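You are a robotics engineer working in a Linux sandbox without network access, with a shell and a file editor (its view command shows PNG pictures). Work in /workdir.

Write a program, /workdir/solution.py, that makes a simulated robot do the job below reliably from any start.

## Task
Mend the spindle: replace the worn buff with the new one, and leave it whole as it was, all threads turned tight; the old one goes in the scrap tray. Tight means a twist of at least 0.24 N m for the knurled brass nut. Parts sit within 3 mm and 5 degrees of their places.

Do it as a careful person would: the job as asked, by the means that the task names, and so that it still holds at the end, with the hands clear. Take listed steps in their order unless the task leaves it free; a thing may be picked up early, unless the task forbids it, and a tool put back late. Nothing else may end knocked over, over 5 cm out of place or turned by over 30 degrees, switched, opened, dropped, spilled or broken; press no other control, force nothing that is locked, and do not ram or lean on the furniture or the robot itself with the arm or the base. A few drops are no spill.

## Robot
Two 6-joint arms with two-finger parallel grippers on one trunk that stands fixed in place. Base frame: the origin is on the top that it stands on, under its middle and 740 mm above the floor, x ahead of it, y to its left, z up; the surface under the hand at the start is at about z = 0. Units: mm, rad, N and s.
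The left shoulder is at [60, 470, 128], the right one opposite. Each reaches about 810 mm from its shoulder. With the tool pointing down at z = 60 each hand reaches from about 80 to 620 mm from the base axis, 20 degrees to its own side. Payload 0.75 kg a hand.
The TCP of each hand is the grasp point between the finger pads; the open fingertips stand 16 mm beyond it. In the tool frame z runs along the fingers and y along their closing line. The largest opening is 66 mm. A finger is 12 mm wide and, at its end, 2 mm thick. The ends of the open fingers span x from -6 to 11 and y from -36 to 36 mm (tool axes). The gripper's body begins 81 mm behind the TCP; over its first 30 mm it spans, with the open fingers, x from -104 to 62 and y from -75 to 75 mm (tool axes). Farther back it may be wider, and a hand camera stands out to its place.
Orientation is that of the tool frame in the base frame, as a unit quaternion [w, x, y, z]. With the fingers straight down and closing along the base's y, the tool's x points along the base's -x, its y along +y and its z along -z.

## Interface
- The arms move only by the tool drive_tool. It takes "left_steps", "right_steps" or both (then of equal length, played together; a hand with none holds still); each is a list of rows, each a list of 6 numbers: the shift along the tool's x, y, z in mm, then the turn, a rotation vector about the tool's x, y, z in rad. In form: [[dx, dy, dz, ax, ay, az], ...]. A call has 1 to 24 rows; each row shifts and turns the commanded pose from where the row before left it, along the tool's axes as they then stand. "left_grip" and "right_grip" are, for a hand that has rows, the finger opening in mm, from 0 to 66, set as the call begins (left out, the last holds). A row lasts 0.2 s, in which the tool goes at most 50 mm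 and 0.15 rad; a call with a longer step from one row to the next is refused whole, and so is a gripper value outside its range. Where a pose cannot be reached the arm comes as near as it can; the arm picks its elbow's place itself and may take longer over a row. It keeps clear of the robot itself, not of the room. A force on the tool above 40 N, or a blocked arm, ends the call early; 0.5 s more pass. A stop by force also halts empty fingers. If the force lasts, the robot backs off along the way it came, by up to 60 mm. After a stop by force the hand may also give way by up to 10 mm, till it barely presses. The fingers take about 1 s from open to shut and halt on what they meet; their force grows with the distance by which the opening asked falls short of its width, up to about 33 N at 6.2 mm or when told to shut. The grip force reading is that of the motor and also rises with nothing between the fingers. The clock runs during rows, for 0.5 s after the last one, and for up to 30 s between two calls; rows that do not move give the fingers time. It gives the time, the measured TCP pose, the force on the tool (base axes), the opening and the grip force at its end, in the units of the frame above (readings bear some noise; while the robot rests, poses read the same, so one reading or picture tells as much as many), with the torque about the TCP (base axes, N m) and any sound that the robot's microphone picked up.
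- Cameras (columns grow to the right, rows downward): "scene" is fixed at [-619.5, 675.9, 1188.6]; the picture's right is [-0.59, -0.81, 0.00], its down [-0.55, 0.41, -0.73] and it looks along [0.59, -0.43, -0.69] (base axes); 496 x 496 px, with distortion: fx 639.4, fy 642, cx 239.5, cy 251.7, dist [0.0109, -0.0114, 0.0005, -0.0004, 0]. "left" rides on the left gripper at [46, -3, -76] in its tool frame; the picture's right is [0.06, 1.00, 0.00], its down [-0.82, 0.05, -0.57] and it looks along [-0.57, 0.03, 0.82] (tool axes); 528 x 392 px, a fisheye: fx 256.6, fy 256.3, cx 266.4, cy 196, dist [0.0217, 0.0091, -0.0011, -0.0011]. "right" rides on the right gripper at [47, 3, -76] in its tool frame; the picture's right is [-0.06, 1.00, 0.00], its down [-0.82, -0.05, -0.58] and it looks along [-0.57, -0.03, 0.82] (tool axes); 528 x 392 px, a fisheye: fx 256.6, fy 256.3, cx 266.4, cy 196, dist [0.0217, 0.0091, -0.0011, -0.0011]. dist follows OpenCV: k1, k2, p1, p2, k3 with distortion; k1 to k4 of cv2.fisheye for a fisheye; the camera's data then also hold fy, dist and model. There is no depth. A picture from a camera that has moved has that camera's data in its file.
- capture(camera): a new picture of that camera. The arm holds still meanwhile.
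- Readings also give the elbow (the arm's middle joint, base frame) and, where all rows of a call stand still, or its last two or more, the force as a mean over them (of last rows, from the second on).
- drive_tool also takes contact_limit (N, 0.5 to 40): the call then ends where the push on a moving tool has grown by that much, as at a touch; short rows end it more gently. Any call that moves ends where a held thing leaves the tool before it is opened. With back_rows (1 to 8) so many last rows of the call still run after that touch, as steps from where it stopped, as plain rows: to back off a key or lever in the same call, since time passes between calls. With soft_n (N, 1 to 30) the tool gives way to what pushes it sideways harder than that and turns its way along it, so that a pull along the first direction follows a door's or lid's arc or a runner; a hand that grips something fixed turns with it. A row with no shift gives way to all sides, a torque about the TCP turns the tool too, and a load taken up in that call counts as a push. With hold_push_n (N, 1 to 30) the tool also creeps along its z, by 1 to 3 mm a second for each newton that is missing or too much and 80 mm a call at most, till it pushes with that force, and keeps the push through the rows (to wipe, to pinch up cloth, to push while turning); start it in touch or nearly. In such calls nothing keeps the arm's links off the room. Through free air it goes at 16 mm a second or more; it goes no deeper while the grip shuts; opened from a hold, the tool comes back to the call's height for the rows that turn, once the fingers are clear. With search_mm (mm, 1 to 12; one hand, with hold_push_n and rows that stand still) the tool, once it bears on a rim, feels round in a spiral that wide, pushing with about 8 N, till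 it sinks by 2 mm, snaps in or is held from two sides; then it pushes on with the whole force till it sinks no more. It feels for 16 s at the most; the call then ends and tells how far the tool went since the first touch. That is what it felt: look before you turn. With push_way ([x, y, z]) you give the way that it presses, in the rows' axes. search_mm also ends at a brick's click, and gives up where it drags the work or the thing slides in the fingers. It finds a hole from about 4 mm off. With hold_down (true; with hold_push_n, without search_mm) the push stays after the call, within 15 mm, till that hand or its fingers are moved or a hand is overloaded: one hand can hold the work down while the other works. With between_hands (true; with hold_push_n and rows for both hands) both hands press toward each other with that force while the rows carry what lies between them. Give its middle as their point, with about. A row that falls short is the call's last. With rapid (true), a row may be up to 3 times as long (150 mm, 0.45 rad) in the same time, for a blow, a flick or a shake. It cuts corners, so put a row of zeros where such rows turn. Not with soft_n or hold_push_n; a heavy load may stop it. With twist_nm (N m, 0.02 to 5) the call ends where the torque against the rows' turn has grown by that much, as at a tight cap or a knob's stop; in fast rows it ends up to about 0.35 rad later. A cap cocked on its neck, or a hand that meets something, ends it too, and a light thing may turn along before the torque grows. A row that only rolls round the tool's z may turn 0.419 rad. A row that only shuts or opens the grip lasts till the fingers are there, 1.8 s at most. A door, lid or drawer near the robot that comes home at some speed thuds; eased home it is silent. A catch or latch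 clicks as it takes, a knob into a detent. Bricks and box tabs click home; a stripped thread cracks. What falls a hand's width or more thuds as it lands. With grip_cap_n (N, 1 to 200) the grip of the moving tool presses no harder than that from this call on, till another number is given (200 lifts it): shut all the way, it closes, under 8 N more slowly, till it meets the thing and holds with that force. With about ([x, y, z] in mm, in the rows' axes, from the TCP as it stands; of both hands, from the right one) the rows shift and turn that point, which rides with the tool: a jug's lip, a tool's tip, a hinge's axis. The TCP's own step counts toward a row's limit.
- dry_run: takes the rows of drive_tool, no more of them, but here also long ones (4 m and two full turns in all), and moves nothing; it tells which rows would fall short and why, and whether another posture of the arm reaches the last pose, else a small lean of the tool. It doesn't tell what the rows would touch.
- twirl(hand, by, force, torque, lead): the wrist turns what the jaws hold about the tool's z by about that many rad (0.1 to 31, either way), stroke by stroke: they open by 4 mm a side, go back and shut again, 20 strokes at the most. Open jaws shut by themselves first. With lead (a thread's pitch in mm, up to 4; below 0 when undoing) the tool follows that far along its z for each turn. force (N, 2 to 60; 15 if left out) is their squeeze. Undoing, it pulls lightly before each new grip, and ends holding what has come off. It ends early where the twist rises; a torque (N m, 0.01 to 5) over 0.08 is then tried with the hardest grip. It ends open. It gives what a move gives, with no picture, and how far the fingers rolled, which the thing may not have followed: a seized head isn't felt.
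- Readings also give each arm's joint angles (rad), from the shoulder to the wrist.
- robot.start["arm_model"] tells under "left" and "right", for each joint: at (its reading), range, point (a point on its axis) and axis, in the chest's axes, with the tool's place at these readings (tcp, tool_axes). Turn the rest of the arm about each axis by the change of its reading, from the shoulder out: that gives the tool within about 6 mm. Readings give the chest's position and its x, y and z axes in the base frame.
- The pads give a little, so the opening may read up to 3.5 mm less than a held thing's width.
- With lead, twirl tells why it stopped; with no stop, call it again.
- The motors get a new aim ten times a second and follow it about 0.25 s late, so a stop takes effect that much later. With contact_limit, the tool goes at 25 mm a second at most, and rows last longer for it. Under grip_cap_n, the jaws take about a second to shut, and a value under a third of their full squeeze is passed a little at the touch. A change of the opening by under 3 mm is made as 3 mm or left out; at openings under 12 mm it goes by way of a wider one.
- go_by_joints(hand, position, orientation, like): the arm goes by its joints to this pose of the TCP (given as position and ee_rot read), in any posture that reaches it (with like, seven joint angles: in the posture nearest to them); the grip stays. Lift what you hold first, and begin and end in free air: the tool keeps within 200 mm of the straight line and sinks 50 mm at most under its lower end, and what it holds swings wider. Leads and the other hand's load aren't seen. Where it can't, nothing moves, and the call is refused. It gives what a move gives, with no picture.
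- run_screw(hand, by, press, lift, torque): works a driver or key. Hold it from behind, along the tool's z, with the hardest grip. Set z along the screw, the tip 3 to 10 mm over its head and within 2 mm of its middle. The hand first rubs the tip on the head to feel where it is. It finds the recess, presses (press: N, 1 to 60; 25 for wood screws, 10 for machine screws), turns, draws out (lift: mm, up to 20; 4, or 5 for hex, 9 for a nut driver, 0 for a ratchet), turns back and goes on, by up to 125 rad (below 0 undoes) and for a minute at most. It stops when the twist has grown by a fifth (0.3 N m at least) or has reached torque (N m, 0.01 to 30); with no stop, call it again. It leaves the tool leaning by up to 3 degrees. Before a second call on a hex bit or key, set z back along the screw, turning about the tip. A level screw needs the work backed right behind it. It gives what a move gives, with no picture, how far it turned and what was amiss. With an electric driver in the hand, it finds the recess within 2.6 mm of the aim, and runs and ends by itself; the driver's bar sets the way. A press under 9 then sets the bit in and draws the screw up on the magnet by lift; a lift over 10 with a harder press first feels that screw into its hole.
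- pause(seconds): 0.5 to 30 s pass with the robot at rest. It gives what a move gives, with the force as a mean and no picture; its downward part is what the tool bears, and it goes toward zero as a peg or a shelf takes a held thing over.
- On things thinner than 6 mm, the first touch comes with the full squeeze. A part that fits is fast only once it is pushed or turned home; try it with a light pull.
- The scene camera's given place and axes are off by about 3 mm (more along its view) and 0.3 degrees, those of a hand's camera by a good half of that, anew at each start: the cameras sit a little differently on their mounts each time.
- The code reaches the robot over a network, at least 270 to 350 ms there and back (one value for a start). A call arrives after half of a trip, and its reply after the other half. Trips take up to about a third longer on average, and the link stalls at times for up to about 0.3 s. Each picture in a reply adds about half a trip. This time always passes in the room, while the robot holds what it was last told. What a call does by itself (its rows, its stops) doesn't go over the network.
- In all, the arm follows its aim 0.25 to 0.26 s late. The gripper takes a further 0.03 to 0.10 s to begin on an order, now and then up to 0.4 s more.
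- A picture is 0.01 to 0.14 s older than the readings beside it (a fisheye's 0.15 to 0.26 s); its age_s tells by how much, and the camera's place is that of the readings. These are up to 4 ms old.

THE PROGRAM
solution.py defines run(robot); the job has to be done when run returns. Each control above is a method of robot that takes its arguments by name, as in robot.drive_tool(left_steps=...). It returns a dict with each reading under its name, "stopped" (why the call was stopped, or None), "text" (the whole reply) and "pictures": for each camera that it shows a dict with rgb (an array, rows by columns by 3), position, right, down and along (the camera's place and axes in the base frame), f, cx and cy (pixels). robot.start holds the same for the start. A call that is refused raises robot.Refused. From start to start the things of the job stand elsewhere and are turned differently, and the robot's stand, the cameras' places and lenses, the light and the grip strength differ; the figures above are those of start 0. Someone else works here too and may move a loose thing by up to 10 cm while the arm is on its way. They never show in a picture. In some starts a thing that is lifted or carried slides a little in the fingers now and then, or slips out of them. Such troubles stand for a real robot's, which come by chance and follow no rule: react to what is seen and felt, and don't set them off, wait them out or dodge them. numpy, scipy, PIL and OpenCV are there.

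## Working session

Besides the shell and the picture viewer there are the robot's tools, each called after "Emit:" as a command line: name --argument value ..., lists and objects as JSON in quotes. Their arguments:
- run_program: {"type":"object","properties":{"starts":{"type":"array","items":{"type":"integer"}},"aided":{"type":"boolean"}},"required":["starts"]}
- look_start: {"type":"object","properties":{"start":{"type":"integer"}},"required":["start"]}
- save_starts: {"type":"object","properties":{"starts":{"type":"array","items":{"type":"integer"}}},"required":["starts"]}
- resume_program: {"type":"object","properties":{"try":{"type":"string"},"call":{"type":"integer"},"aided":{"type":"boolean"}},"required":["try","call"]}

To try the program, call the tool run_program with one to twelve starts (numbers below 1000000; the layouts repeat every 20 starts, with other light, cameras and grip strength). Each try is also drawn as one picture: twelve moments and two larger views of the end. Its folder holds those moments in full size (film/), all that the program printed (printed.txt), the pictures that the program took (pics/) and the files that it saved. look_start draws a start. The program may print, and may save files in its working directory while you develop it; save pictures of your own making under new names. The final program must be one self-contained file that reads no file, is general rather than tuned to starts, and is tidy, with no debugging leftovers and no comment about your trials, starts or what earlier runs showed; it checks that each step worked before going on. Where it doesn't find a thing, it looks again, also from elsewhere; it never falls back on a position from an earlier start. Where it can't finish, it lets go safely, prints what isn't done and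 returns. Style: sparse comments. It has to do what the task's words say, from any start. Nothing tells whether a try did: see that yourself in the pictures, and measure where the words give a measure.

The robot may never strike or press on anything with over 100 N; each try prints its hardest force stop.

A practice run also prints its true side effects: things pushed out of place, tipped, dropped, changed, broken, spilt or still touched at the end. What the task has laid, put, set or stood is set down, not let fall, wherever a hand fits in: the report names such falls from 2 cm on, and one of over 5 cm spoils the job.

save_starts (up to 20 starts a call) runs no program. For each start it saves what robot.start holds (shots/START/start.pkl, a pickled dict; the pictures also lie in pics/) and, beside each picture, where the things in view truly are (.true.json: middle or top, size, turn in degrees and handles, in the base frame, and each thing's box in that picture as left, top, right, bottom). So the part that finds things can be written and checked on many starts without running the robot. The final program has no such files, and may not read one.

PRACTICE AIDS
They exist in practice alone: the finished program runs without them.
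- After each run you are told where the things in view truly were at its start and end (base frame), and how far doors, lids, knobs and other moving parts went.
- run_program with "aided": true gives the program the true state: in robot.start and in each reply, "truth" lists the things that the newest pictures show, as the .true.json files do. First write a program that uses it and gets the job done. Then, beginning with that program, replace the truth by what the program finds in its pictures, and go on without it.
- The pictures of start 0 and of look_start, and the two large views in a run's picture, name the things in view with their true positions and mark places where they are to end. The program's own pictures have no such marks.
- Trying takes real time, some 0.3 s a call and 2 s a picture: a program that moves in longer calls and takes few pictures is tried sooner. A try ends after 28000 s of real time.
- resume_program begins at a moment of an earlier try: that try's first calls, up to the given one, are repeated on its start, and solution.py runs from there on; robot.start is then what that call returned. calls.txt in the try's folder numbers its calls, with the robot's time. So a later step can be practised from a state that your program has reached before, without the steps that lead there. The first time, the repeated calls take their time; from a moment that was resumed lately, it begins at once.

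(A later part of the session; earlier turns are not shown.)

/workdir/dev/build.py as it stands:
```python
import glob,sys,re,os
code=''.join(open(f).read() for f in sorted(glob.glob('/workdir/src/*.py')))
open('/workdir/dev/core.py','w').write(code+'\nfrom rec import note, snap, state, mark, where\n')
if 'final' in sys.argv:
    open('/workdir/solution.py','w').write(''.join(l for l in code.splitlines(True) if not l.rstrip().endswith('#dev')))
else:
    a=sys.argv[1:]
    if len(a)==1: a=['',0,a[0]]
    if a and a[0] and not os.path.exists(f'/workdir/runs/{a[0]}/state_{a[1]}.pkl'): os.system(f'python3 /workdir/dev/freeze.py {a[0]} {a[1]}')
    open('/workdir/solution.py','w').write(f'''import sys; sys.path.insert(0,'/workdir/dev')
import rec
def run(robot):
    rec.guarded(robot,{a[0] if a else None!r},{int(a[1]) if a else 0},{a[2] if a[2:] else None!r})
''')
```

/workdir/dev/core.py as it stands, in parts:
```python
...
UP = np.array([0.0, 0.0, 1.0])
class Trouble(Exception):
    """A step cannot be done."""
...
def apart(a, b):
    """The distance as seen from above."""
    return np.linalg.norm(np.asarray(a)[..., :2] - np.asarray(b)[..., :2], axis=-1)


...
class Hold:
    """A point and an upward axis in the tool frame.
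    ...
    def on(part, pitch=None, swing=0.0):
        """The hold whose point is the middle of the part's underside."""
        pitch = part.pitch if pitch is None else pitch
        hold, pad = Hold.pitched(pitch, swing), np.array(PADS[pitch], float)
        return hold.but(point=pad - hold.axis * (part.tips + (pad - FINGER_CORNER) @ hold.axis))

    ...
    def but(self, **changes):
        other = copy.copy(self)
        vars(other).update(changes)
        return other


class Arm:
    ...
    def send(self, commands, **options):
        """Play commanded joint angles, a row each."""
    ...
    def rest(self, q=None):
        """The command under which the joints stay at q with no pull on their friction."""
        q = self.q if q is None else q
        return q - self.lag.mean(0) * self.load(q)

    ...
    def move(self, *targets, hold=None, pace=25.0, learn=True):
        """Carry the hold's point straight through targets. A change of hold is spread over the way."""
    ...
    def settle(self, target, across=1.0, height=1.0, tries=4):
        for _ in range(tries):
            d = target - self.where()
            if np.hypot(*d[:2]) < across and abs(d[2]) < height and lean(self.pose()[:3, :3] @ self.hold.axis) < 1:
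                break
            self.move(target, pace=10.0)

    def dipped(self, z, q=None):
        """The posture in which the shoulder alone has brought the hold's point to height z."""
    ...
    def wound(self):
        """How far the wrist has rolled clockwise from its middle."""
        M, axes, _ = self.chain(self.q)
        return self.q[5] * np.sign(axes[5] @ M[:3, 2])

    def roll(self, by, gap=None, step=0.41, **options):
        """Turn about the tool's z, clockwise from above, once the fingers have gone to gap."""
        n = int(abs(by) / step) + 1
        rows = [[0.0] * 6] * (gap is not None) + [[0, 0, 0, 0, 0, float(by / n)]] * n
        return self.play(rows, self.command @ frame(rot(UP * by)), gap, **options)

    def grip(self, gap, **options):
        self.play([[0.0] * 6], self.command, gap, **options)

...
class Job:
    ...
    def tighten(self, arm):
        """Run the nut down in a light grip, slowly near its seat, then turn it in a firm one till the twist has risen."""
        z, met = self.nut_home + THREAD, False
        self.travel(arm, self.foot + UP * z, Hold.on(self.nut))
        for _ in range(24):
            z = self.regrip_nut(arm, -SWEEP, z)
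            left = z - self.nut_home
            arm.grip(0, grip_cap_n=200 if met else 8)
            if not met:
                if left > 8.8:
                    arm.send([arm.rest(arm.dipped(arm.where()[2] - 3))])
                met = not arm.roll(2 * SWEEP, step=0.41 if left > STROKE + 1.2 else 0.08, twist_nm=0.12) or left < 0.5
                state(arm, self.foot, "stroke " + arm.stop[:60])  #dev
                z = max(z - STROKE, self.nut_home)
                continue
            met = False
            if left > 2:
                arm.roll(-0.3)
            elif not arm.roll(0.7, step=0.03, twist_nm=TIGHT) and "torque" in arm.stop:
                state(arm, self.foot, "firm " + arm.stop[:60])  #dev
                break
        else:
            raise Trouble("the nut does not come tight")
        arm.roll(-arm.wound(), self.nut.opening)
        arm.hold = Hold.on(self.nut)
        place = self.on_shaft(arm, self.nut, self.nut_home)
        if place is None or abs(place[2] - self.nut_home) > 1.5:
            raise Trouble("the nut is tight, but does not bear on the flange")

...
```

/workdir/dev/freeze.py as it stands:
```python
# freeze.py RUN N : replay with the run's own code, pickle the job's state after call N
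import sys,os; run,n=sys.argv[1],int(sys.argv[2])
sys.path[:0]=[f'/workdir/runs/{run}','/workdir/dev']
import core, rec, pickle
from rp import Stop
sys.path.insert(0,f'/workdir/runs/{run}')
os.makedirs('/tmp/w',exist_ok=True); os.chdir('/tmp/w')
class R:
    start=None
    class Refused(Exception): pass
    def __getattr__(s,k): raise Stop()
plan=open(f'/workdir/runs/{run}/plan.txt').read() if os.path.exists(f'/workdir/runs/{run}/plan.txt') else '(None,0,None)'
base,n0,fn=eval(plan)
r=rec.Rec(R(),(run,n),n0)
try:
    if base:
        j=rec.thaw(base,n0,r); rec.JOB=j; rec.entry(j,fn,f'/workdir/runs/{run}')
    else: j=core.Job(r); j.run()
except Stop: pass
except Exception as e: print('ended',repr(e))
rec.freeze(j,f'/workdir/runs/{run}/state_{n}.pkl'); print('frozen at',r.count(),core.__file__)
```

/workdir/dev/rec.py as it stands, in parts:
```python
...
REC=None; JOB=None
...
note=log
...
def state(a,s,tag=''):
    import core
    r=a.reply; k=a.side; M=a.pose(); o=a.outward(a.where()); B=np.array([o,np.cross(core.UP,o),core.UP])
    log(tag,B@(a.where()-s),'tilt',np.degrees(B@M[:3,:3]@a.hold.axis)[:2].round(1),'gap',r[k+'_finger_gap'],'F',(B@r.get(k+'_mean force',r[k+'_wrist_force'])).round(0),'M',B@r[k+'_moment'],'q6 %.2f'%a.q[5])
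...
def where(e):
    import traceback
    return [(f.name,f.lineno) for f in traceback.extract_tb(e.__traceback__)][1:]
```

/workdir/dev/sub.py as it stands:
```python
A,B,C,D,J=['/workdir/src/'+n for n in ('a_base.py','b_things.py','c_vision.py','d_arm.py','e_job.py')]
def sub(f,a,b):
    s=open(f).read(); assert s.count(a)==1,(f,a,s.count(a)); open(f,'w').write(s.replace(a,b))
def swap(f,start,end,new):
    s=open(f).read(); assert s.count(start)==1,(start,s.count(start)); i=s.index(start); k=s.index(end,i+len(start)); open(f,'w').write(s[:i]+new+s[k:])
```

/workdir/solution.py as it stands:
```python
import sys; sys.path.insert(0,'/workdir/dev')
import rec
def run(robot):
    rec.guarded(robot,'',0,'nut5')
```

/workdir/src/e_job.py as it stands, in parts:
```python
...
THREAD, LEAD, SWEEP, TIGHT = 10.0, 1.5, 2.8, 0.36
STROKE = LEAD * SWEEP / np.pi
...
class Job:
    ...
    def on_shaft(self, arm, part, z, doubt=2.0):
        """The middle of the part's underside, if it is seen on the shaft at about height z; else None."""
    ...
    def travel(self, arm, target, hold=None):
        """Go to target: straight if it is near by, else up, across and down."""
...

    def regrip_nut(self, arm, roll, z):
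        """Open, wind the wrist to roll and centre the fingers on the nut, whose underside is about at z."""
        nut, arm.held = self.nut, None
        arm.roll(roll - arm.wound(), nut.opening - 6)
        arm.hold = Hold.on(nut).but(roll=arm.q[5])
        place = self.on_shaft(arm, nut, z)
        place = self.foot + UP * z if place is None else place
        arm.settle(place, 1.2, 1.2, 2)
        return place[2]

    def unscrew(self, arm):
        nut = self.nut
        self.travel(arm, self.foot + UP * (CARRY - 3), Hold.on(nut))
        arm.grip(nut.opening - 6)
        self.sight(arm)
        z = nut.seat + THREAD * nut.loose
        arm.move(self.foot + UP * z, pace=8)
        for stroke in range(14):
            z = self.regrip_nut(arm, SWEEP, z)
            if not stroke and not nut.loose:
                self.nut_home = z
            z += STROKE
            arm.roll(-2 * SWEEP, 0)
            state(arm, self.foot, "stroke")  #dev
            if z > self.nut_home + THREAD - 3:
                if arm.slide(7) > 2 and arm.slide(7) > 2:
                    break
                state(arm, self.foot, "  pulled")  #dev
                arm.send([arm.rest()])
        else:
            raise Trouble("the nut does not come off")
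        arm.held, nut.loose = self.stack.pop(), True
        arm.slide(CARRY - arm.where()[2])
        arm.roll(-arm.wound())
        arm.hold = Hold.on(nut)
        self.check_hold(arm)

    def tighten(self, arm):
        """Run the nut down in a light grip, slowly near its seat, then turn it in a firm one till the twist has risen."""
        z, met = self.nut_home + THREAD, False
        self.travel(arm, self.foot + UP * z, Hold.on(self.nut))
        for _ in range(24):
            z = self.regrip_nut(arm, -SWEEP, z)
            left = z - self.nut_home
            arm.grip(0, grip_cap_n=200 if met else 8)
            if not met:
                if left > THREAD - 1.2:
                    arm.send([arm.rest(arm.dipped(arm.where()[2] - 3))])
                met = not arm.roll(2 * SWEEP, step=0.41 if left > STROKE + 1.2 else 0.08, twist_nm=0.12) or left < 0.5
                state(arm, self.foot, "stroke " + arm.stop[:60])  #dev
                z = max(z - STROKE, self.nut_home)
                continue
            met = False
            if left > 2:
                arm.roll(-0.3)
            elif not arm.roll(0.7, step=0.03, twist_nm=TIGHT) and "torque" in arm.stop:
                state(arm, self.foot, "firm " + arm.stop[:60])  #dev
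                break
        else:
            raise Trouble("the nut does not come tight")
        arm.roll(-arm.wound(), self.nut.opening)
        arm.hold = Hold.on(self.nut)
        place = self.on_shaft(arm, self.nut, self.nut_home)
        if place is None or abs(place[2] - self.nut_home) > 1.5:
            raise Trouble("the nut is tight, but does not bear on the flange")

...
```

Emit:
run_program --starts '[0,6,9,13]' --aided true

```text
start 0: the program ran to its end; ended at 274 s after 155 calls; force stops 1, the hardest at 48 N; side effects: none; picture: runs/024_start0/film.png
truly, at the start (base frame, mm): buff middle [104.0, 108.0, 16.0], turned -61.0 degrees; round horsehair brush middle [260.0, 0.0, 88.0], turned -90.0 degrees; felt burnisher middle [260.0, 0.0, 134.0], turned -90.0 degrees; clamping flange middle [260.0, 0.0, 155.0], turned -90.0 degrees; knurled brass nut middle [260.0, 0.0, 170.0], turned -90.0 degrees; worn buff middle [260.0, 0.0, 56.0], turned -90.0 degrees; scrap tray top [270.0, -330.0, 4.0], turned -90.0 degrees; leaflet middle [445.0, 340.0, 133.0], turned -86.0 degrees; scrap tray middle [270.0, -330.0, 18.0], turned -90.0 degrees
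truly, at the end (base frame, mm): buff middle [104.0, 108.0, 16.0], turned -61.0 degrees; round horsehair brush middle [260.0, 0.0, 88.0], turned -91.0 degrees; felt burnisher middle [260.0, 0.0, 134.0], turned -93.0 degrees; clamping flange middle [260.0, 0.0, 155.0], turned -94.0 degrees; knurled brass nut middle [260.0, 0.0, 170.0], turned -71.0 degrees; worn buff middle [260.0, 0.0, 56.0], turned -90.0 degrees; scrap tray top [270.0, -330.0, 4.0], turned -90.0 degrees; leaflet middle [445.0, 340.0, 133.0], turned -86.0 degrees; scrap tray middle [270.0, -330.0, 18.0], turned -90.0 degrees

start 6: the program ran to its end; ended at 267 s after 155 calls; force stops 0; side effects: none; picture: runs/024_start6/film.png
truly, at the start (base frame, mm): buff middle [154.0, 94.0, 16.0], turned -57.0 degrees; round horsehair brush middle [310.0, 50.0, 88.0], turned -90.0 degrees; felt burnisher middle [310.0, 50.0, 134.0], turned -90.0 degrees; clamping flange middle [310.0, 50.0, 155.0], turned -90.0 degrees; knurled brass nut middle [310.0, 50.0, 170.0], turned -90.0 degrees; worn buff middle [310.0, 50.0, 56.0], turned -90.0 degrees; scrap tray top [320.0, -280.0, 4.0], turned -90.0 degrees; scrap tray middle [320.0, -280.0, 18.0], turned -90.0 degrees; leaflet middle [489.0, 301.0, 133.0], turned -92.0 degrees
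truly, at the end (base frame, mm): buff middle [154.0, 94.0, 16.0], turned -57.0 degrees; round horsehair brush middle [310.0, 50.0, 88.0], turned -90.0 degrees; felt burnisher middle [310.0, 50.0, 134.0], turned -90.0 degrees; clamping flange middle [310.0, 50.0, 155.0], turned -90.0 degrees; knurled brass nut middle [310.0, 50.0, 170.0], turned -96.0 degrees; worn buff middle [310.0, 50.0, 56.0], turned -90.0 degrees; scrap tray top [320.0, -280.0, 4.0], turned -90.0 degrees; leaflet middle [489.0, 301.0, 133.0], turned -92.0 degrees; scrap tray middle [320.0, -280.0, 18.0], turned -90.0 degrees

start 9: the program ran to its end; ended at 292 s after 168 calls; force stops 0; side effects: none; picture: runs/024_start9/film.png
truly, at the start (base frame, mm): buff middle [150.0, 192.0, 16.0], turned -58.0 degrees; round horsehair brush middle [160.0, 50.0, 88.0], turned -90.0 degrees; felt burnisher middle [160.0, 50.0, 134.0], turned -90.0 degrees; clamping flange middle [160.0, 50.0, 155.0], turned -90.0 degrees; knurled brass nut middle [160.0, 50.0, 170.0], turned -90.0 degrees; worn buff middle [160.0, 50.0, 56.0], turned -90.0 degrees; scrap tray top [170.0, -280.0, 4.0], turned -90.0 degrees; leaflet middle [443.0, 231.0, 133.0], turned -98.0 degrees; scrap tray middle [170.0, -280.0, 18.0], turned -90.0 degrees
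truly, at the end (base frame, mm): buff middle [150.0, 192.0, 16.0], turned -58.0 degrees; round horsehair brush middle [160.0, 50.0, 88.0], turned -91.0 degrees; felt burnisher middle [160.0, 50.0, 134.0], turned -91.0 degrees; clamping flange middle [160.0, 50.0, 155.0], turned -92.0 degrees; knurled brass nut middle [160.0, 50.0, 170.0], turned -75.0 degrees; worn buff middle [160.0, 50.0, 56.0], turned -90.0 degrees; scrap tray top [170.0, -280.0, 4.0], turned -90.0 degrees; leaflet middle [443.0, 231.0, 133.0], turned -98.0 degrees; scrap tray middle [170.0, -280.0, 18.0], turned -90.0 degrees

start 13: the program ran to its end; ended at 281 s after 162 calls; force stops 0; side effects: none; picture: runs/024_start13/film.png
truly, at the start (base frame, mm): buff middle [183.0, 257.0, 16.0], turned 169.0 degrees; round horsehair brush middle [260.0, 100.0, 88.0], turned -90.0 degrees; spindle spacer middle [260.0, 100.0, 112.0], turned -90.0 degrees; felt burnisher middle [260.0, 100.0, 134.0], turned -90.0 degrees; clamping flange middle [260.0, 100.0, 155.0], turned -90.0 degrees; knurled brass nut middle [260.0, 100.0, 170.0], turned -90.0 degrees; worn buff middle [260.0, 100.0, 56.0], turned -90.0 degrees; scrap tray top [270.0, -230.0, 4.0], turned -90.0 degrees; scrap tray middle [270.0, -230.0, 18.0], turned -90.0 degrees; leaflet middle [446.0, 482.0, 133.0], turned -104.0 degrees
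truly, at the end (base frame, mm): buff middle [183.0, 257.0, 16.0], turned 169.0 degrees; round horsehair brush middle [260.0, 100.0, 88.0], turned -91.0 degrees; spindle spacer middle [260.0, 100.0, 112.0], turned -91.0 degrees; felt burnisher middle [260.0, 100.0, 134.0], turned -92.0 degrees; clamping flange middle [260.0, 100.0, 155.0], turned -93.0 degrees; knurled brass nut middle [260.0, 100.0, 170.0], turned -97.0 degrees; worn buff middle [260.0, 100.0, 56.0], turned -90.0 degrees; scrap tray top [270.0, -230.0, 4.0], turned -90.0 degrees; scrap tray middle [270.0, -230.0, 18.0], turned -90.0 degrees; leaflet middle [446.0, 482.0, 133.0], turned -104.0 degrees
```

```bash
cd /workdir && for s in 0 6 9 13; do echo; grep -E "YAW|UNDO|stroke|firm|FAIL|force" runs/024_start$s/trace.txt | grep -v "torque grew by the amount asked" | sed 's/stopped in row \([0-9]*\).*amoun[t]*/STOP\1/' | cut -c1-170; done
```

```text
[14 26s] confirm new buff 0.85/362 wood 1.00 [0.88 0.68 2.5 ] z 2.5 tilt 0.3 tone [ 0.24 -0.15  0.23]
[29 58s] YAW0 -90.0 right
[42 68s] UNDO 0.08/156/-86/35.0 0.15/152/-82/35.0 0.16/148/-78/35.0 0.13/144/-74/35.0 0.11/139/-70/35.0 0.06/135/-66/35.0
[53 102s] stroke  [  1.05   0.59 163.09] tilt [-0.2  0. ] gap 33.2 F [ 5. -0.  4.] M [0.   0.12 0.12] q6 2.81
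[59 115s] stroke STOP5 [ -0.09   0.38 161.16] tilt [-0.1 -0. ] gap 33.2 F [5. 1. 5.] M [-0.03  0.15  0.01] q6 -2.45
[64 128s] firm STOP24 [  1.17  -1.32 161.27] tilt [-0.5 -0. ] gap 32.5 F [7. 1. 5.] M [-0.12  0.39  0.03] q6 -2.15
[67 131s] YAW -101.0
[71 139s] YAW0 -101.0 right
[84 149s] UNDO 0.14/157/-101/33.9 0.13/153/-101/33.6 0.13/148/-101/32.9 0.43/145/-101/32.9 0.50/141/-99/32.9 0.34/137/-94/32.9
[94 171s] stroke STOP24 [ -0.5    0.08 162.56] tilt [0.2 0. ] gap 33.2 F [-5. -1.  0.] M [-0.03 -0.22  0.01] q6 -0.91
[99 185s] firm STOP19 [  0.69  -0.66 162.85] tilt [-0.2 -0.2] gap 32.5 F [-5.  0. -0.] M [-0.06 -0.29 -0.02] q6 -2.28
[102 188s] YAW -95.0
[105 194s] YAW0 -95.0 right
[118 204s] UNDO 0.15/156/-92/35.3 0.06/152/-88/35.0 0.21/148/-84/35.0 0.07/144/-80/35.0 0.19/140/-76/35.0 0.08/136/-72/35.0
[130 238s] stroke STOP19 [  9.78   9.9  163.92] tilt [-2.4 -0.8] gap 29.7 F [-5.  0. -2.] M [-0.01 -0.08  0.02] q6 2.36
[131 241s]   # drive_tool stopped in row 8 (right hand): the force on the tool passed its limit at 48 N (the reading []
[138 258s] firm STOP20 [ -1.21   1.55 160.13] tilt [ 0.2 -0.3] gap 33.9 F [-4.  0.  0.] M [-0.   -0.22  0.01] q6 1.07
[141 260s] YAW -95.0
[154 272s] UNDO 0.36/-2/-92/32.9 0.25/-7/-88/32.9 0.07/-11/-84/32.9 0.18/-15/-80/32.9 0.06/-19/-75/32.9 0.09/-23/-71/32.9

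[14 27s] confirm new buff 0.83/362 wood 1.00 [-0.86  0.99  2.22] z 2.2 tilt 0.9 tone [ 0.27 -0.15  0.24]
[29 59s] YAW0 -90.0 left
[42 70s] UNDO 0.15/156/-91/34.0 0.12/152/-91/33.3 0.16/148/-91/33.0 0.08/144/-88/32.6 0.10/140/-84/32.6 0.12/136/-80/32.6
[56 110s] stroke STOP21 [ -0.86   0.33 161.66] tilt [0.7 0.2] gap 33.3 F [-1.  1. -1.] M [ 0.16 -0.07  0.05] q6 -2.57
[62 123s] firm STOP6  [  0.71   0.15 163.08] tilt [-0.3 -0. ] gap 34.0 F [-2. -0. -0.] M [-0.04 -0.14 -0.02] q6 2.66
[65 126s] YAW -98.0
[68 132s] YAW0 -98.0 left
[81 144s] UNDO 0.03/157/-98/33.3 0.33/153/-98/32.6 0.42/149/-95/32.6 0.31/145/-91/32.6 0.19/141/-87/32.6 0.19/136/-82/32.6
[94 175s] stroke STOP15 [ -1.54   0.23 163.47] tilt [0.6 1.3] gap 35.0 F [-1. -0. -0.] M [ 0.13 -0.09  0.07] q6 -0.21
[99 186s] firm STOP16 [  0.12  -0.06 163.27] tilt [-0.3  0.2] gap 32.6 F [-0.  2.  0.] M [0.07 0.05 0.02] q6 2.38
[102 188s] YAW -124.0
[105 195s] YAW0 -124.0 left
[118 206s] UNDO 0.47/157/-124/35.4 0.36/153/-124/35.4 0.29/149/-123/35.0 0.05/144/-123/34.3 0.15/141/-123/33.7 0.06/137/-123/33.0
[131 235s] stroke STOP18 [ -0.18   1.06 160.08] tilt [-0.3  0.7] gap 33.0 F [-1.  0.  0.] M [ 0.05 -0.14 -0.01] q6 1.48
[138 249s] firm STOP16 [ -0.08   0.56 162.77] tilt [-0.2  0.2] gap 35.0 F [ 4. -0.  2.] M [0.06 0.15 0.09] q6 2.39
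[141 252s] YAW -107.0
[154 264s] UNDO 0.27/-2/-107/35.0 -0.07/-7/-106/34.3 0.09/-11/-106/33.7 0.07/-15/-103/33.3 0.07/-19/-100/33.3 0.07/-23/-96/33.3

[14 26s] confirm new buff 0.86/354 wood 1.00 [ 0.03 -0.41  5.58] z 5.6 tilt 0.4 tone [ 0.24 -0.15  0.22]
[29 57s] YAW0 -90.0 left
[42 67s] UNDO 0.20/156/-87/34.1 0.19/152/-82/34.1 0.16/148/-78/34.1 0.15/144/-74/33.8 0.12/140/-70/33.8 0.11/135/-65/33.8
[55 105s] stroke  [  0.32  -0.87 163.48] tilt [-0.7  0.4] gap 33.0 F [-2.  0.  1.] M [-0.15 -0.14  0.21] q6 -2.80
[62 119s] stroke STOP3  [  0.89  -0.9  162.27] tilt [-0.  -0.1] gap 33.3 F [-0. -0.  1.] M [-0.1   0.06 -0.06] q6 2.60
[67 129s] firm STOP15 [  0.98  -1.29 162.37] tilt [-0.  -0.1] gap 32.8 F [2. 1. 0.] M [-0.26  0.27 -0.03] q6 2.41
[70 132s] YAW -96.0
[72 135s] YAW0 -96.0 left
[85 146s] UNDO 0.43/158/-94/34.6 0.30/154/-89/34.6 0.22/149/-85/34.6 0.18/145/-81/34.6 0.15/141/-76/34.6 0.11/137/-72/34.3
[99 177s] stroke STOP12 [ -0.35  -0.51 163.47] tilt [-0.9 -1.4] gap 33.5 F [ 2. -1.  1.] M [-0.16  0.07  0.01] q6 0.07
[105 189s] firm STOP13 [  0.2   -1.03 162.77] tilt [ 0.  -0.1] gap 32.8 F [2. 1. 0.] M [-0.25  0.19 -0.03] q6 2.45
[108 192s] YAW -95.0
[110 195s] YAW0 -95.0 left
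[123 206s] UNDO 0.08/157/-91/34.6 0.15/153/-87/34.6 0.23/150/-83/34.6 0.17/145/-79/34.6 0.16/141/-74/34.3 0.14/137/-70/34.3
[136 241s] stroke STOP15 [  6.3    9.26 163.65] tilt [-2.7 -0.8] gap 31.5 F [-1. -1. -5.] M [ 0.   -0.07  0.04] q6 -2.07
[146 265s] stroke STOP14 [ -0.11  -0.46 162.99] tilt [ 0.  -0.9] gap 33.8 F [ 3. -0.  1.] M [0.07 0.22 0.04] q6 1.76
[151 276s] firm STOP13 [  0.95  -1.29 163.07] tilt [-0.2 -0.1] gap 32.8 F [3. 0. 0.] M [ 0.03  0.14 -0.04] q6 2.45
[154 279s] YAW -94.0
[167 290s] UNDO 0.20/-3/-94/32.8 0.30/-7/-91/32.8 0.28/-10/-88/32.8 0.13/-15/-84/32.8 0.15/-19/-80/32.8 0.15/-23/-75/32.8

[14 26s] confirm new buff 0.95/346 wood 1.00 [-1.63  0.35  6.3 ] z 6.3 tilt 2.4 tone [ 0.32 -0.15  0.23]
[27 53s] YAW0 -90.0 left
[40 63s] UNDO 0.19/157/-87/34.9 0.14/152/-83/34.9 0.03/148/-79/34.9 0.08/144/-75/34.9 0.09/140/-71/34.9 0.11/136/-67/34.9
[52 99s] stroke  [ -0.38  -0.27 162.34] tilt [-0.2 -0. ] gap 35.7 F [ 3. -1. -0.] M [0.01 0.07 0.17] q6 -2.81
[57 108s] stroke STOP3  [ -0.52  -0.1  162.74] tilt [ 0.1 -0. ] gap 35.7 F [3. 1. 1.] M [-0.    0.08  0.04] q6 2.75
[62 116s] firm STOP7  [ -0.54   0.02 162.75] tilt [ 0. -0.] gap 34.8 F [2. 1. 0.] M [-0.21  0.28  0.05] q6 2.64
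[65 118s] YAW -96.0
[67 122s] YAW0 -96.0 left
[80 132s] UNDO 0.07/157/-96/33.8 0.05/153/-96/33.0 0.31/150/-95/32.7 0.11/145/-91/32.7 0.24/141/-87/32.7 0.07/137/-83/32.7
[93 170s] stroke STOP12 [  2.55  12.38 162.43] tilt [-1.4 -1.2] gap 30.1 F [-1. -0. -1.] M [-0.02 -0.08  0.03] q6 -1.82
[103 195s] stroke STOP17 [ -0.01   0.03 162.88] tilt [-0.  -0.4] gap 33.1 F [-1. -1.  1.] M [ 0.02 -0.12  0.03] q6 1.50
[109 207s] firm STOP8  [ -0.17  -0.05 162.15] tilt [-0.1 -0. ] gap 35.1 F [-1.  0.  0.] M [-0.15  0.06 -0.01] q6 2.59
[112 210s] YAW -95.0
[114 213s] YAW0 -95.0 left
[127 224s] UNDO 0.07/157/-95/33.6 0.06/153/-95/33.0 0.26/149/-95/32.7 0.27/145/-91/32.5 0.10/141/-87/32.5 0.11/137/-83/32.5
[140 256s] stroke STOP24 [ -0.27   0.14 161.92] tilt [-0.3 -0.6] gap 33.1 F [-1.  1.  0.] M [-0.04 -0.    0.03] q6 -0.94
[145 265s] firm STOP6  [  0.65  -0.24 163.04] tilt [-0.2  0. ] gap 33.8 F [2. 1. 3.] M [-0.02  0.03  0.02] q6 2.68
[148 268s] YAW -99.0
[161 279s] UNDO 0.48/-2/-99/35.2 0.38/-6/-98/35.2 0.32/-11/-98/35.1 0.25/-15/-97/34.8 0.04/-19/-97/33.9 0.13/-23/-97/33.3
```

```bash
cd /workdir
python3 - <<'E'
import sys; sys.path.insert(0,'dev')
from sub import *
swap(J,'''    def regrip_nut(''','''    def unscrew(''','''    def regrip_nut(self, arm, roll, z):
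        """Open, wind the wrist to roll and centre the fingers on the nut, whose underside is about at z."""
        nut, arm.held = self.nut, None
        if apart(arm.where(Hold.on(nut)), self.foot) > 3.5:
            arm.grip(nut.opening)
            arm.move(self.foot + UP * z, hold=Hold.on(nut).but(roll=arm.q[5]), pace=8)
        arm.roll(roll - arm.wound(), nut.opening - 4)
        arm.hold = Hold.on(nut).but(roll=arm.q[5])
        place = self.on_shaft(arm, nut, z)
        note("yaw", yaw())  #dev
        place = self.foot + UP * z if place is None else place
        arm.settle(place, 1.2, 1.2, 2)
        return place[2]

''')
swap(J,'''    def tighten(self''','''        else:
            raise Trouble("the nut does not come tight")''','''    def tighten(self, arm):
        """Start the nut in a light grip, run it down, slowly near its seat, and turn on till the twist has risen."""
        z, met = self.nut_home + THREAD, False
        self.travel(arm, self.foot + UP * z, Hold.on(self.nut))
        for _ in range(24):
            z = self.regrip_nut(arm, -SWEEP, z)
            left = z - self.nut_home
            starting = left > 8.8
            arm.grip(0, grip_cap_n=8 if starting and not met else 200)
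            if not met:
                if starting:
                    arm.send([arm.rest(arm.dipped(arm.where()[2] - 3))])
                met = not arm.roll(2 * SWEEP, step=0.41 if left > STROKE + 1.2 else 0.12, twist_nm=0.12)
                state(arm, self.foot, "stroke " + arm.stop[:60])  #dev
                z = max(z - STROKE, self.nut_home)
                continue
            met = False
            if starting:
                arm.roll(-0.6)
            elif not arm.roll(0.7, step=0.03, twist_nm=TIGHT) and "torque" in arm.stop:
                state(arm, self.foot, "firm " + arm.stop[:60])  #dev
                break
''')
s=open('dev/rec.py').read()
s+='''def yaw():
    return [t['yaw'] for t in REC.truth or [] if 'nut' in t['name']]
'''
open('dev/rec.py','w').write(s)
s=open('dev/build.py').read().replace("mark, where","mark, where, yaw")
open('dev/build.py','w').write(s)
E
python3 dev/build.py nut5; sed -i 's/starting = left > 8.8/starting = left > THREAD - 1.2/' src/e_job.py
```

```text
(no output)
```

Emit:
run_program --starts '[0,6,9,13]' --aided true

```text
start 0: the program ran to its end; ended at 269 s after 167 calls; force stops 0; side effects: none; picture: runs/025_start0/film.png
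truly, at the start (base frame, mm): buff middle [104.0, 108.0, 16.0], turned -61.0 degrees; round horsehair brush middle [260.0, 0.0, 88.0], turned -90.0 degrees; felt burnisher middle [260.0, 0.0, 134.0], turned -90.0 degrees; clamping flange middle [260.0, 0.0, 155.0], turned -90.0 degrees; knurled brass nut middle [260.0, 0.0, 170.0], turned -90.0 degrees; worn buff middle [260.0, 0.0, 56.0], turned -90.0 degrees; scrap tray top [270.0, -330.0, 4.0], turned -90.0 degrees; leaflet middle [445.0, 340.0, 133.0], turned -86.0 degrees; scrap tray middle [270.0, -330.0, 18.0], turned -90.0 degrees
truly, at the end (base frame, mm): buff middle [104.0, 108.0, 16.0], turned -61.0 degrees; round horsehair brush middle [260.0, 0.0, 88.0], turned -89.0 degrees; felt burnisher middle [260.0, 0.0, 134.0], turned -87.0 degrees; clamping flange middle [260.0, 0.0, 155.0], turned -87.0 degrees; knurled brass nut middle [260.0, 0.0, 170.0], turned -76.0 degrees; worn buff middle [260.0, 0.0, 56.0], turned -90.0 degrees; scrap tray top [270.0, -330.0, 4.0], turned -90.0 degrees; leaflet middle [445.0, 340.0, 133.0], turned -86.0 degrees; scrap tray middle [270.0, -330.0, 18.0], turned -90.0 degrees

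start 6: the program ran to its end; ended at 251 s after 155 calls; force stops 0; side effects: none; picture: runs/025_start6/film.png
truly, at the start (base frame, mm): buff middle [154.0, 94.0, 16.0], turned -57.0 degrees; round horsehair brush middle [310.0, 50.0, 88.0], turned -90.0 degrees; felt burnisher middle [310.0, 50.0, 134.0], turned -90.0 degrees; clamping flange middle [310.0, 50.0, 155.0], turned -90.0 degrees; knurled brass nut middle [310.0, 50.0, 170.0], turned -90.0 degrees; worn buff middle [310.0, 50.0, 56.0], turned -90.0 degrees; scrap tray top [320.0, -280.0, 4.0], turned -90.0 degrees; scrap tray middle [320.0, -280.0, 18.0], turned -90.0 degrees; leaflet middle [489.0, 301.0, 133.0], turned -92.0 degrees
truly, at the end (base frame, mm): buff middle [154.0, 94.0, 16.0], turned -57.0 degrees; round horsehair brush middle [310.0, 50.0, 88.0], turned -90.0 degrees; felt burnisher middle [310.0, 50.0, 134.0], turned -88.0 degrees; clamping flange middle [310.0, 50.0, 155.0], turned -88.0 degrees; knurled brass nut middle [310.0, 50.0, 170.0], turned -74.0 degrees; worn buff middle [310.0, 50.0, 56.0], turned -90.0 degrees; scrap tray top [320.0, -280.0, 4.0], turned -90.0 degrees; leaflet middle [489.0, 301.0, 133.0], turned -92.0 degrees; scrap tray middle [320.0, -280.0, 18.0], turned -90.0 degrees

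start 9: the program ran to its end; ended at 252 s after 155 calls; force stops 0; side effects: none; picture: runs/025_start9/film.png
truly, at the start (base frame, mm): buff middle [150.0, 192.0, 16.0], turned -58.0 degrees; round horsehair brush middle [160.0, 50.0, 88.0], turned -90.0 degrees; felt burnisher middle [160.0, 50.0, 134.0], turned -90.0 degrees; clamping flange middle [160.0, 50.0, 155.0], turned -90.0 degrees; knurled brass nut middle [160.0, 50.0, 170.0], turned -90.0 degrees; worn buff middle [160.0, 50.0, 56.0], turned -90.0 degrees; scrap tray top [170.0, -280.0, 4.0], turned -90.0 degrees; leaflet middle [443.0, 231.0, 133.0], turned -98.0 degrees; scrap tray middle [170.0, -280.0, 18.0], turned -90.0 degrees
truly, at the end (base frame, mm): buff middle [150.0, 192.0, 16.0], turned -58.0 degrees; round horsehair brush middle [160.0, 50.0, 88.0], turned -90.0 degrees; felt burnisher middle [160.0, 50.0, 134.0], turned -88.0 degrees; clamping flange middle [160.0, 50.0, 155.0], turned -88.0 degrees; knurled brass nut middle [160.0, 50.0, 170.0], turned -111.0 degrees; worn buff middle [160.0, 50.0, 56.0], turned -90.0 degrees; scrap tray top [170.0, -280.0, 4.0], turned -90.0 degrees; leaflet middle [443.0, 231.0, 133.0], turned -98.0 degrees; scrap tray middle [170.0, -280.0, 18.0], turned -90.0 degrees

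start 13: the program ran to its end; ended at 231 s after 149 calls; force stops 0; side effects: none; picture: runs/025_start13/film.png
truly, at the start (base frame, mm): buff middle [183.0, 257.0, 16.0], turned 169.0 degrees; round horsehair brush middle [260.0, 100.0, 88.0], turned -90.0 degrees; spindle spacer middle [260.0, 100.0, 112.0], turned -90.0 degrees; felt burnisher middle [260.0, 100.0, 134.0], turned -90.0 degrees; clamping flange middle [260.0, 100.0, 155.0], turned -90.0 degrees; knurled brass nut middle [260.0, 100.0, 170.0], turned -90.0 degrees; worn buff middle [260.0, 100.0, 56.0], turned -90.0 degrees; scrap tray top [270.0, -230.0, 4.0], turned -90.0 degrees; scrap tray middle [270.0, -230.0, 18.0], turned -90.0 degrees; leaflet middle [446.0, 482.0, 133.0], turned -104.0 degrees
truly, at the end (base frame, mm): buff middle [183.0, 257.0, 16.0], turned 169.0 degrees; round horsehair brush middle [260.0, 100.0, 88.0], turned -90.0 degrees; spindle spacer middle [260.0, 100.0, 112.0], turned -89.0 degrees; felt burnisher middle [260.0, 100.0, 134.0], turned -89.0 degrees; clamping flange middle [260.0, 100.0, 155.0], turned -89.0 degrees; knurled brass nut middle [260.0, 100.0, 170.0], turned -99.0 degrees; worn buff middle [260.0, 100.0, 56.0], turned -90.0 degrees; scrap tray top [270.0, -230.0, 4.0], turned -90.0 degrees; scrap tray middle [270.0, -230.0, 18.0], turned -90.0 degrees; leaflet middle [446.0, 482.0, 133.0], turned -104.0 degrees
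```

```bash
cd /workdir && for s in 0 6 9 13; do echo; grep -E "YAW |yaw|UNDO|stroke|firm S|firm s|FAIL|force" runs/025_start$s/trace.txt | grep -v "torque grew by the amount asked" | sed 's/stopped in row \([0-9]*\).*amoun[t]*/STOP\1/; s/^\[[0-9]* [0-9]*s\] //; s/tilt.*gap/g/; s/F \[.*q6/q6/' | tr '\n' '|' | sed 's/|UNDO/\nUNDO/g' | tr -s ' '| cut -c1-420; done
```

```text
yaw [-90.0]
UNDO 0.20/156/-87/35.0 0.19/152/-83/35.0 0.14/148/-78/35.0 0.08/144/-74/35.0 0.13/140/-70/35.0 0.06/136/-66/35.0|yaw [-129.0]|yaw [-129.0]|stroke [ -0.49 0.13 162.9 ] g 35.0 q6 2.81|yaw [-89.0]|stroke STOP3 [ 0.32 -0.13 160.81] g 35.0 q6 -2.67|yaw [-91.0]|yaw [-108.0]|stroke STOP2 [ 0.82 0.03 162.83] g 32.9 q6 -2.77|yaw [-108.0]|firm STOP3 [ 0.29 0.41 162.21] g 32.9 q6 -2.78|YAW -108.0|yaw [-108.0]
UNDO 0.15/156/-109/32.9 0.43/153/-109/32.5 0.64/149/-108/32.9 0.72/145/-107/33.2 0.68/141/-105/33.2 0.58/137/-102/33.6|yaw [8.0]|yaw [8.0]|stroke STOP15 [ -0.18 0.25 163.62] g 34.6 q6 -1.11|yaw [-86.0]|firm STOP21 [ 1.12 -1.25 163.84] g 32.5 q6 -2.23|YAW -98.0|yaw [-98.0]
UNDO 0.08/156/-98/34.3 0.15/152/-98/33.9 0.12/148/-98/33.2 0.18/144/-97/32.9 0.10/140/-96/32.5 0.19/136/-92/32.5|yaw [108.0]|yaw [108.0]|stroke STOP7 [ -1. 1.39 163.11] g 32.5 q6 0.80|yaw [-92.0]|firm STOP8 [ -1.69 0.95 163.52] g 35.3 q6 -2.64|YAW -99.0
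UNDO 0.41/-2/-96/33.6 0.32/-6/-92/33.6 0.25/-10/-88/33.6 0.20/-15/-84/33.6 0.14/-18/-80/33.6 0.14/-23/-76/33.6|

yaw [-90.0]
UNDO 0.20/156/-87/35.0 0.15/152/-83/35.0 0.16/148/-79/35.0 0.15/144/-75/35.0 0.15/140/-71/35.0 0.10/136/-67/35.0|yaw [-133.0]|yaw [-133.0]|stroke STOP23 [ 1.9 1.56 162.34] g 33.3 q6 -2.70|yaw [-94.0]|firm STOP4 [ 0.53 0.14 160.76] g 33.7 q6 2.70|YAW -98.0|yaw [-98.0]
UNDO 0.04/156/-98/33.0 0.10/152/-97/32.6 0.11/148/-93/32.6 0.10/144/-89/32.6 0.11/140/-85/32.6 0.11/136/-81/32.6|yaw [26.0]|yaw [26.0]|stroke STOP18 [ -2.09 -1.42 161.44] g 32.6 q6 0.73|yaw [-87.0]|firm STOP8 [ 1.07 -0.33 160.76] g 34.3 q6 2.62|YAW -97.0|yaw [-97.0]
UNDO 0.11/157/-97/33.3 0.21/153/-97/32.6 0.42/149/-95/32.6 0.25/145/-90/32.6 0.18/141/-86/32.6 0.13/137/-82/32.6|yaw [117.0]|yaw [117.0]|stroke STOP9 [ -1.11 1.68 162.02] g 32.6 q6 -0.99|yaw [-93.0]|firm STOP4 [ 1.23 -0.28 161.86] g 33.7 q6 2.71|YAW -97.0
UNDO 0.38/-2/-94/35.0 0.27/-7/-90/35.0 0.17/-11/-86/35.0 0.18/-15/-82/35.0 0.16/-19/-78/35.0 0.16/-23/-74/35.0|

yaw [-90.0]
UNDO 0.20/156/-86/34.1 0.22/152/-82/34.1 0.19/148/-78/34.1 0.12/144/-74/33.8 0.12/139/-70/33.8 0.08/136/-66/33.8|yaw [-124.0]|yaw [-124.0]|stroke [ -0.02 -0.65 163.57] g 32.5 q6 -2.81|yaw [-81.0]|stroke STOP4 [ -0.86 -0.15 160.96] g 32.5 q6 2.58|yaw [-87.0]|firm STOP14 [ -0.08 -0.42 162.07] g 32.8 q6 2.44|YAW -95.0|yaw [-95.0]
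UNDO 0.33/158/-92/34.3 0.20/154/-88/34.3 0.18/150/-83/34.3 0.17/146/-80/34.3 0.17/142/-75/34.3 0.12/138/-71/34.3|yaw [39.0]|yaw [39.0]|stroke STOP19 [ -0.3 -0.61 162.55] g 35.1 q6 0.65|yaw [-83.0]|firm STOP14 [ 0.67 -1.15 162.64] g 32.8 q6 2.44|YAW -95.0|yaw [-95.0]
UNDO 0.31/158/-92/34.6 0.29/154/-88/34.6 0.21/150/-84/34.3 0.20/146/-80/34.3 0.16/141/-76/34.3 0.17/137/-71/34.3|yaw [131.0]|yaw [131.0]|stroke STOP14 [ 0.22 2.74 162.68] g 32.5 q6 -1.48|yaw [-94.0]|firm STOP24 [ 0.91 -1.88 163.04] g 32.8 q6 2.12|YAW -113.0
UNDO 0.59/-2/-112/34.8 0.50/-6/-112/35.1 0.45/-10/-111/35.4 0.38/-14/-111/35.1 0.29/-18/-111/34.8 0.21/-23/-111/34.6|

yaw [-90.0]
UNDO 0.01/156/-86/34.9 0.13/152/-83/34.9 0.13/148/-78/34.9 0.10/144/-74/34.9 0.12/140/-71/34.9 0.07/136/-67/34.9|yaw [-131.0]|yaw [-131.0]|stroke STOP23 [ -0.53 -0.08 163.5 ] g 34.9 q6 -2.79|yaw [-92.0]|firm STOP5 [ 1.22 -0.2 162.31] g 33.8 q6 2.68|YAW -98.0|yaw [-98.0]
UNDO 0.05/156/-98/33.1 0.20/152/-98/32.7 0.39/149/-95/32.7 0.29/144/-91/32.5 0.17/140/-87/32.5 0.13/136/-83/32.5|yaw [25.0]|yaw [25.0]|stroke STOP18 [ 0.15 0.33 162.18] g 32.7 q6 0.76|yaw [-84.0]|firm STOP9 [ 0.47 -0.13 162.17] g 34.9 q6 2.59|YAW -96.0|yaw [-96.0]
UNDO 0.04/157/-96/33.6 0.12/153/-96/32.9 0.35/149/-95/32.7 0.29/145/-91/32.5 0.13/141/-87/32.5 0.06/137/-83/32.5|yaw [115.0]|yaw [115.0]|stroke STOP9 [ -0.15 -0.1 162.4 ] g 32.5 q6 -0.97|yaw [-92.0]|firm STOP5 [ 0.48 -0.02 162.37] g 33.1 q6 2.72|YAW -101.0
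UNDO 0.43/-2/-100/35.2 0.32/-7/-100/35.2 0.29/-11/-99/34.9 -0.08/-15/-99/34.5 0.11/-19/-99/33.6 0.10/-23/-99/32.9|
```

```bash
cd /workdir
python3 - <<'E'
import sys; sys.path.insert(0,'dev')
from sub import *
swap(J,'''    def tighten(self''','''        else:
            raise Trouble("the nut does not come tight")''','''    def tighten(self, arm):
        """Start the nut in a light grip, run it down, slowly near its seat, and turn on till it twice holds the twist."""
        z, met, proofs = self.nut_home + THREAD, False, 0
        self.travel(arm, self.foot + UP * z, Hold.on(self.nut))
        for _ in range(26):
            z = self.regrip_nut(arm, -SWEEP, z)
            left = z - self.nut_home
            starting = left > THREAD - 1.2
            arm.grip(0, grip_cap_n=8 if starting and not met else 200)
            if not met:
                if starting:
                    arm.send([arm.rest(arm.dipped(arm.where()[2] - 3))])
                met = not arm.roll(2 * SWEEP, step=0.41 if left > STROKE + 1.2 else 0.12, twist_nm=0.12)
                state(arm, self.foot, "stroke " + arm.stop[:60])  #dev
                z = max(z - STROKE, self.nut_home)
            elif left > THREAD / 2:
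                met = False
                arm.roll(-0.2)
            else:
                met = not arm.roll(0.7, step=0.03, twist_nm=TIGHT - 0.05 * proofs) and "torque" in arm.stop
                state(arm, self.foot, "firm " + arm.stop[:60])  #dev
                proofs = proofs + 1 if met else 0
                if proofs == 2:
                    break
''')
sub(J,'''        place = self.on_shaft(arm, self.nut, self.nut_home)
''','''        place = self.on_shaft(arm, self.nut, self.nut_home)
        note("yaw", yaw())  #dev
''')
E
python3 dev/build.py
```

```text
(no output)
```

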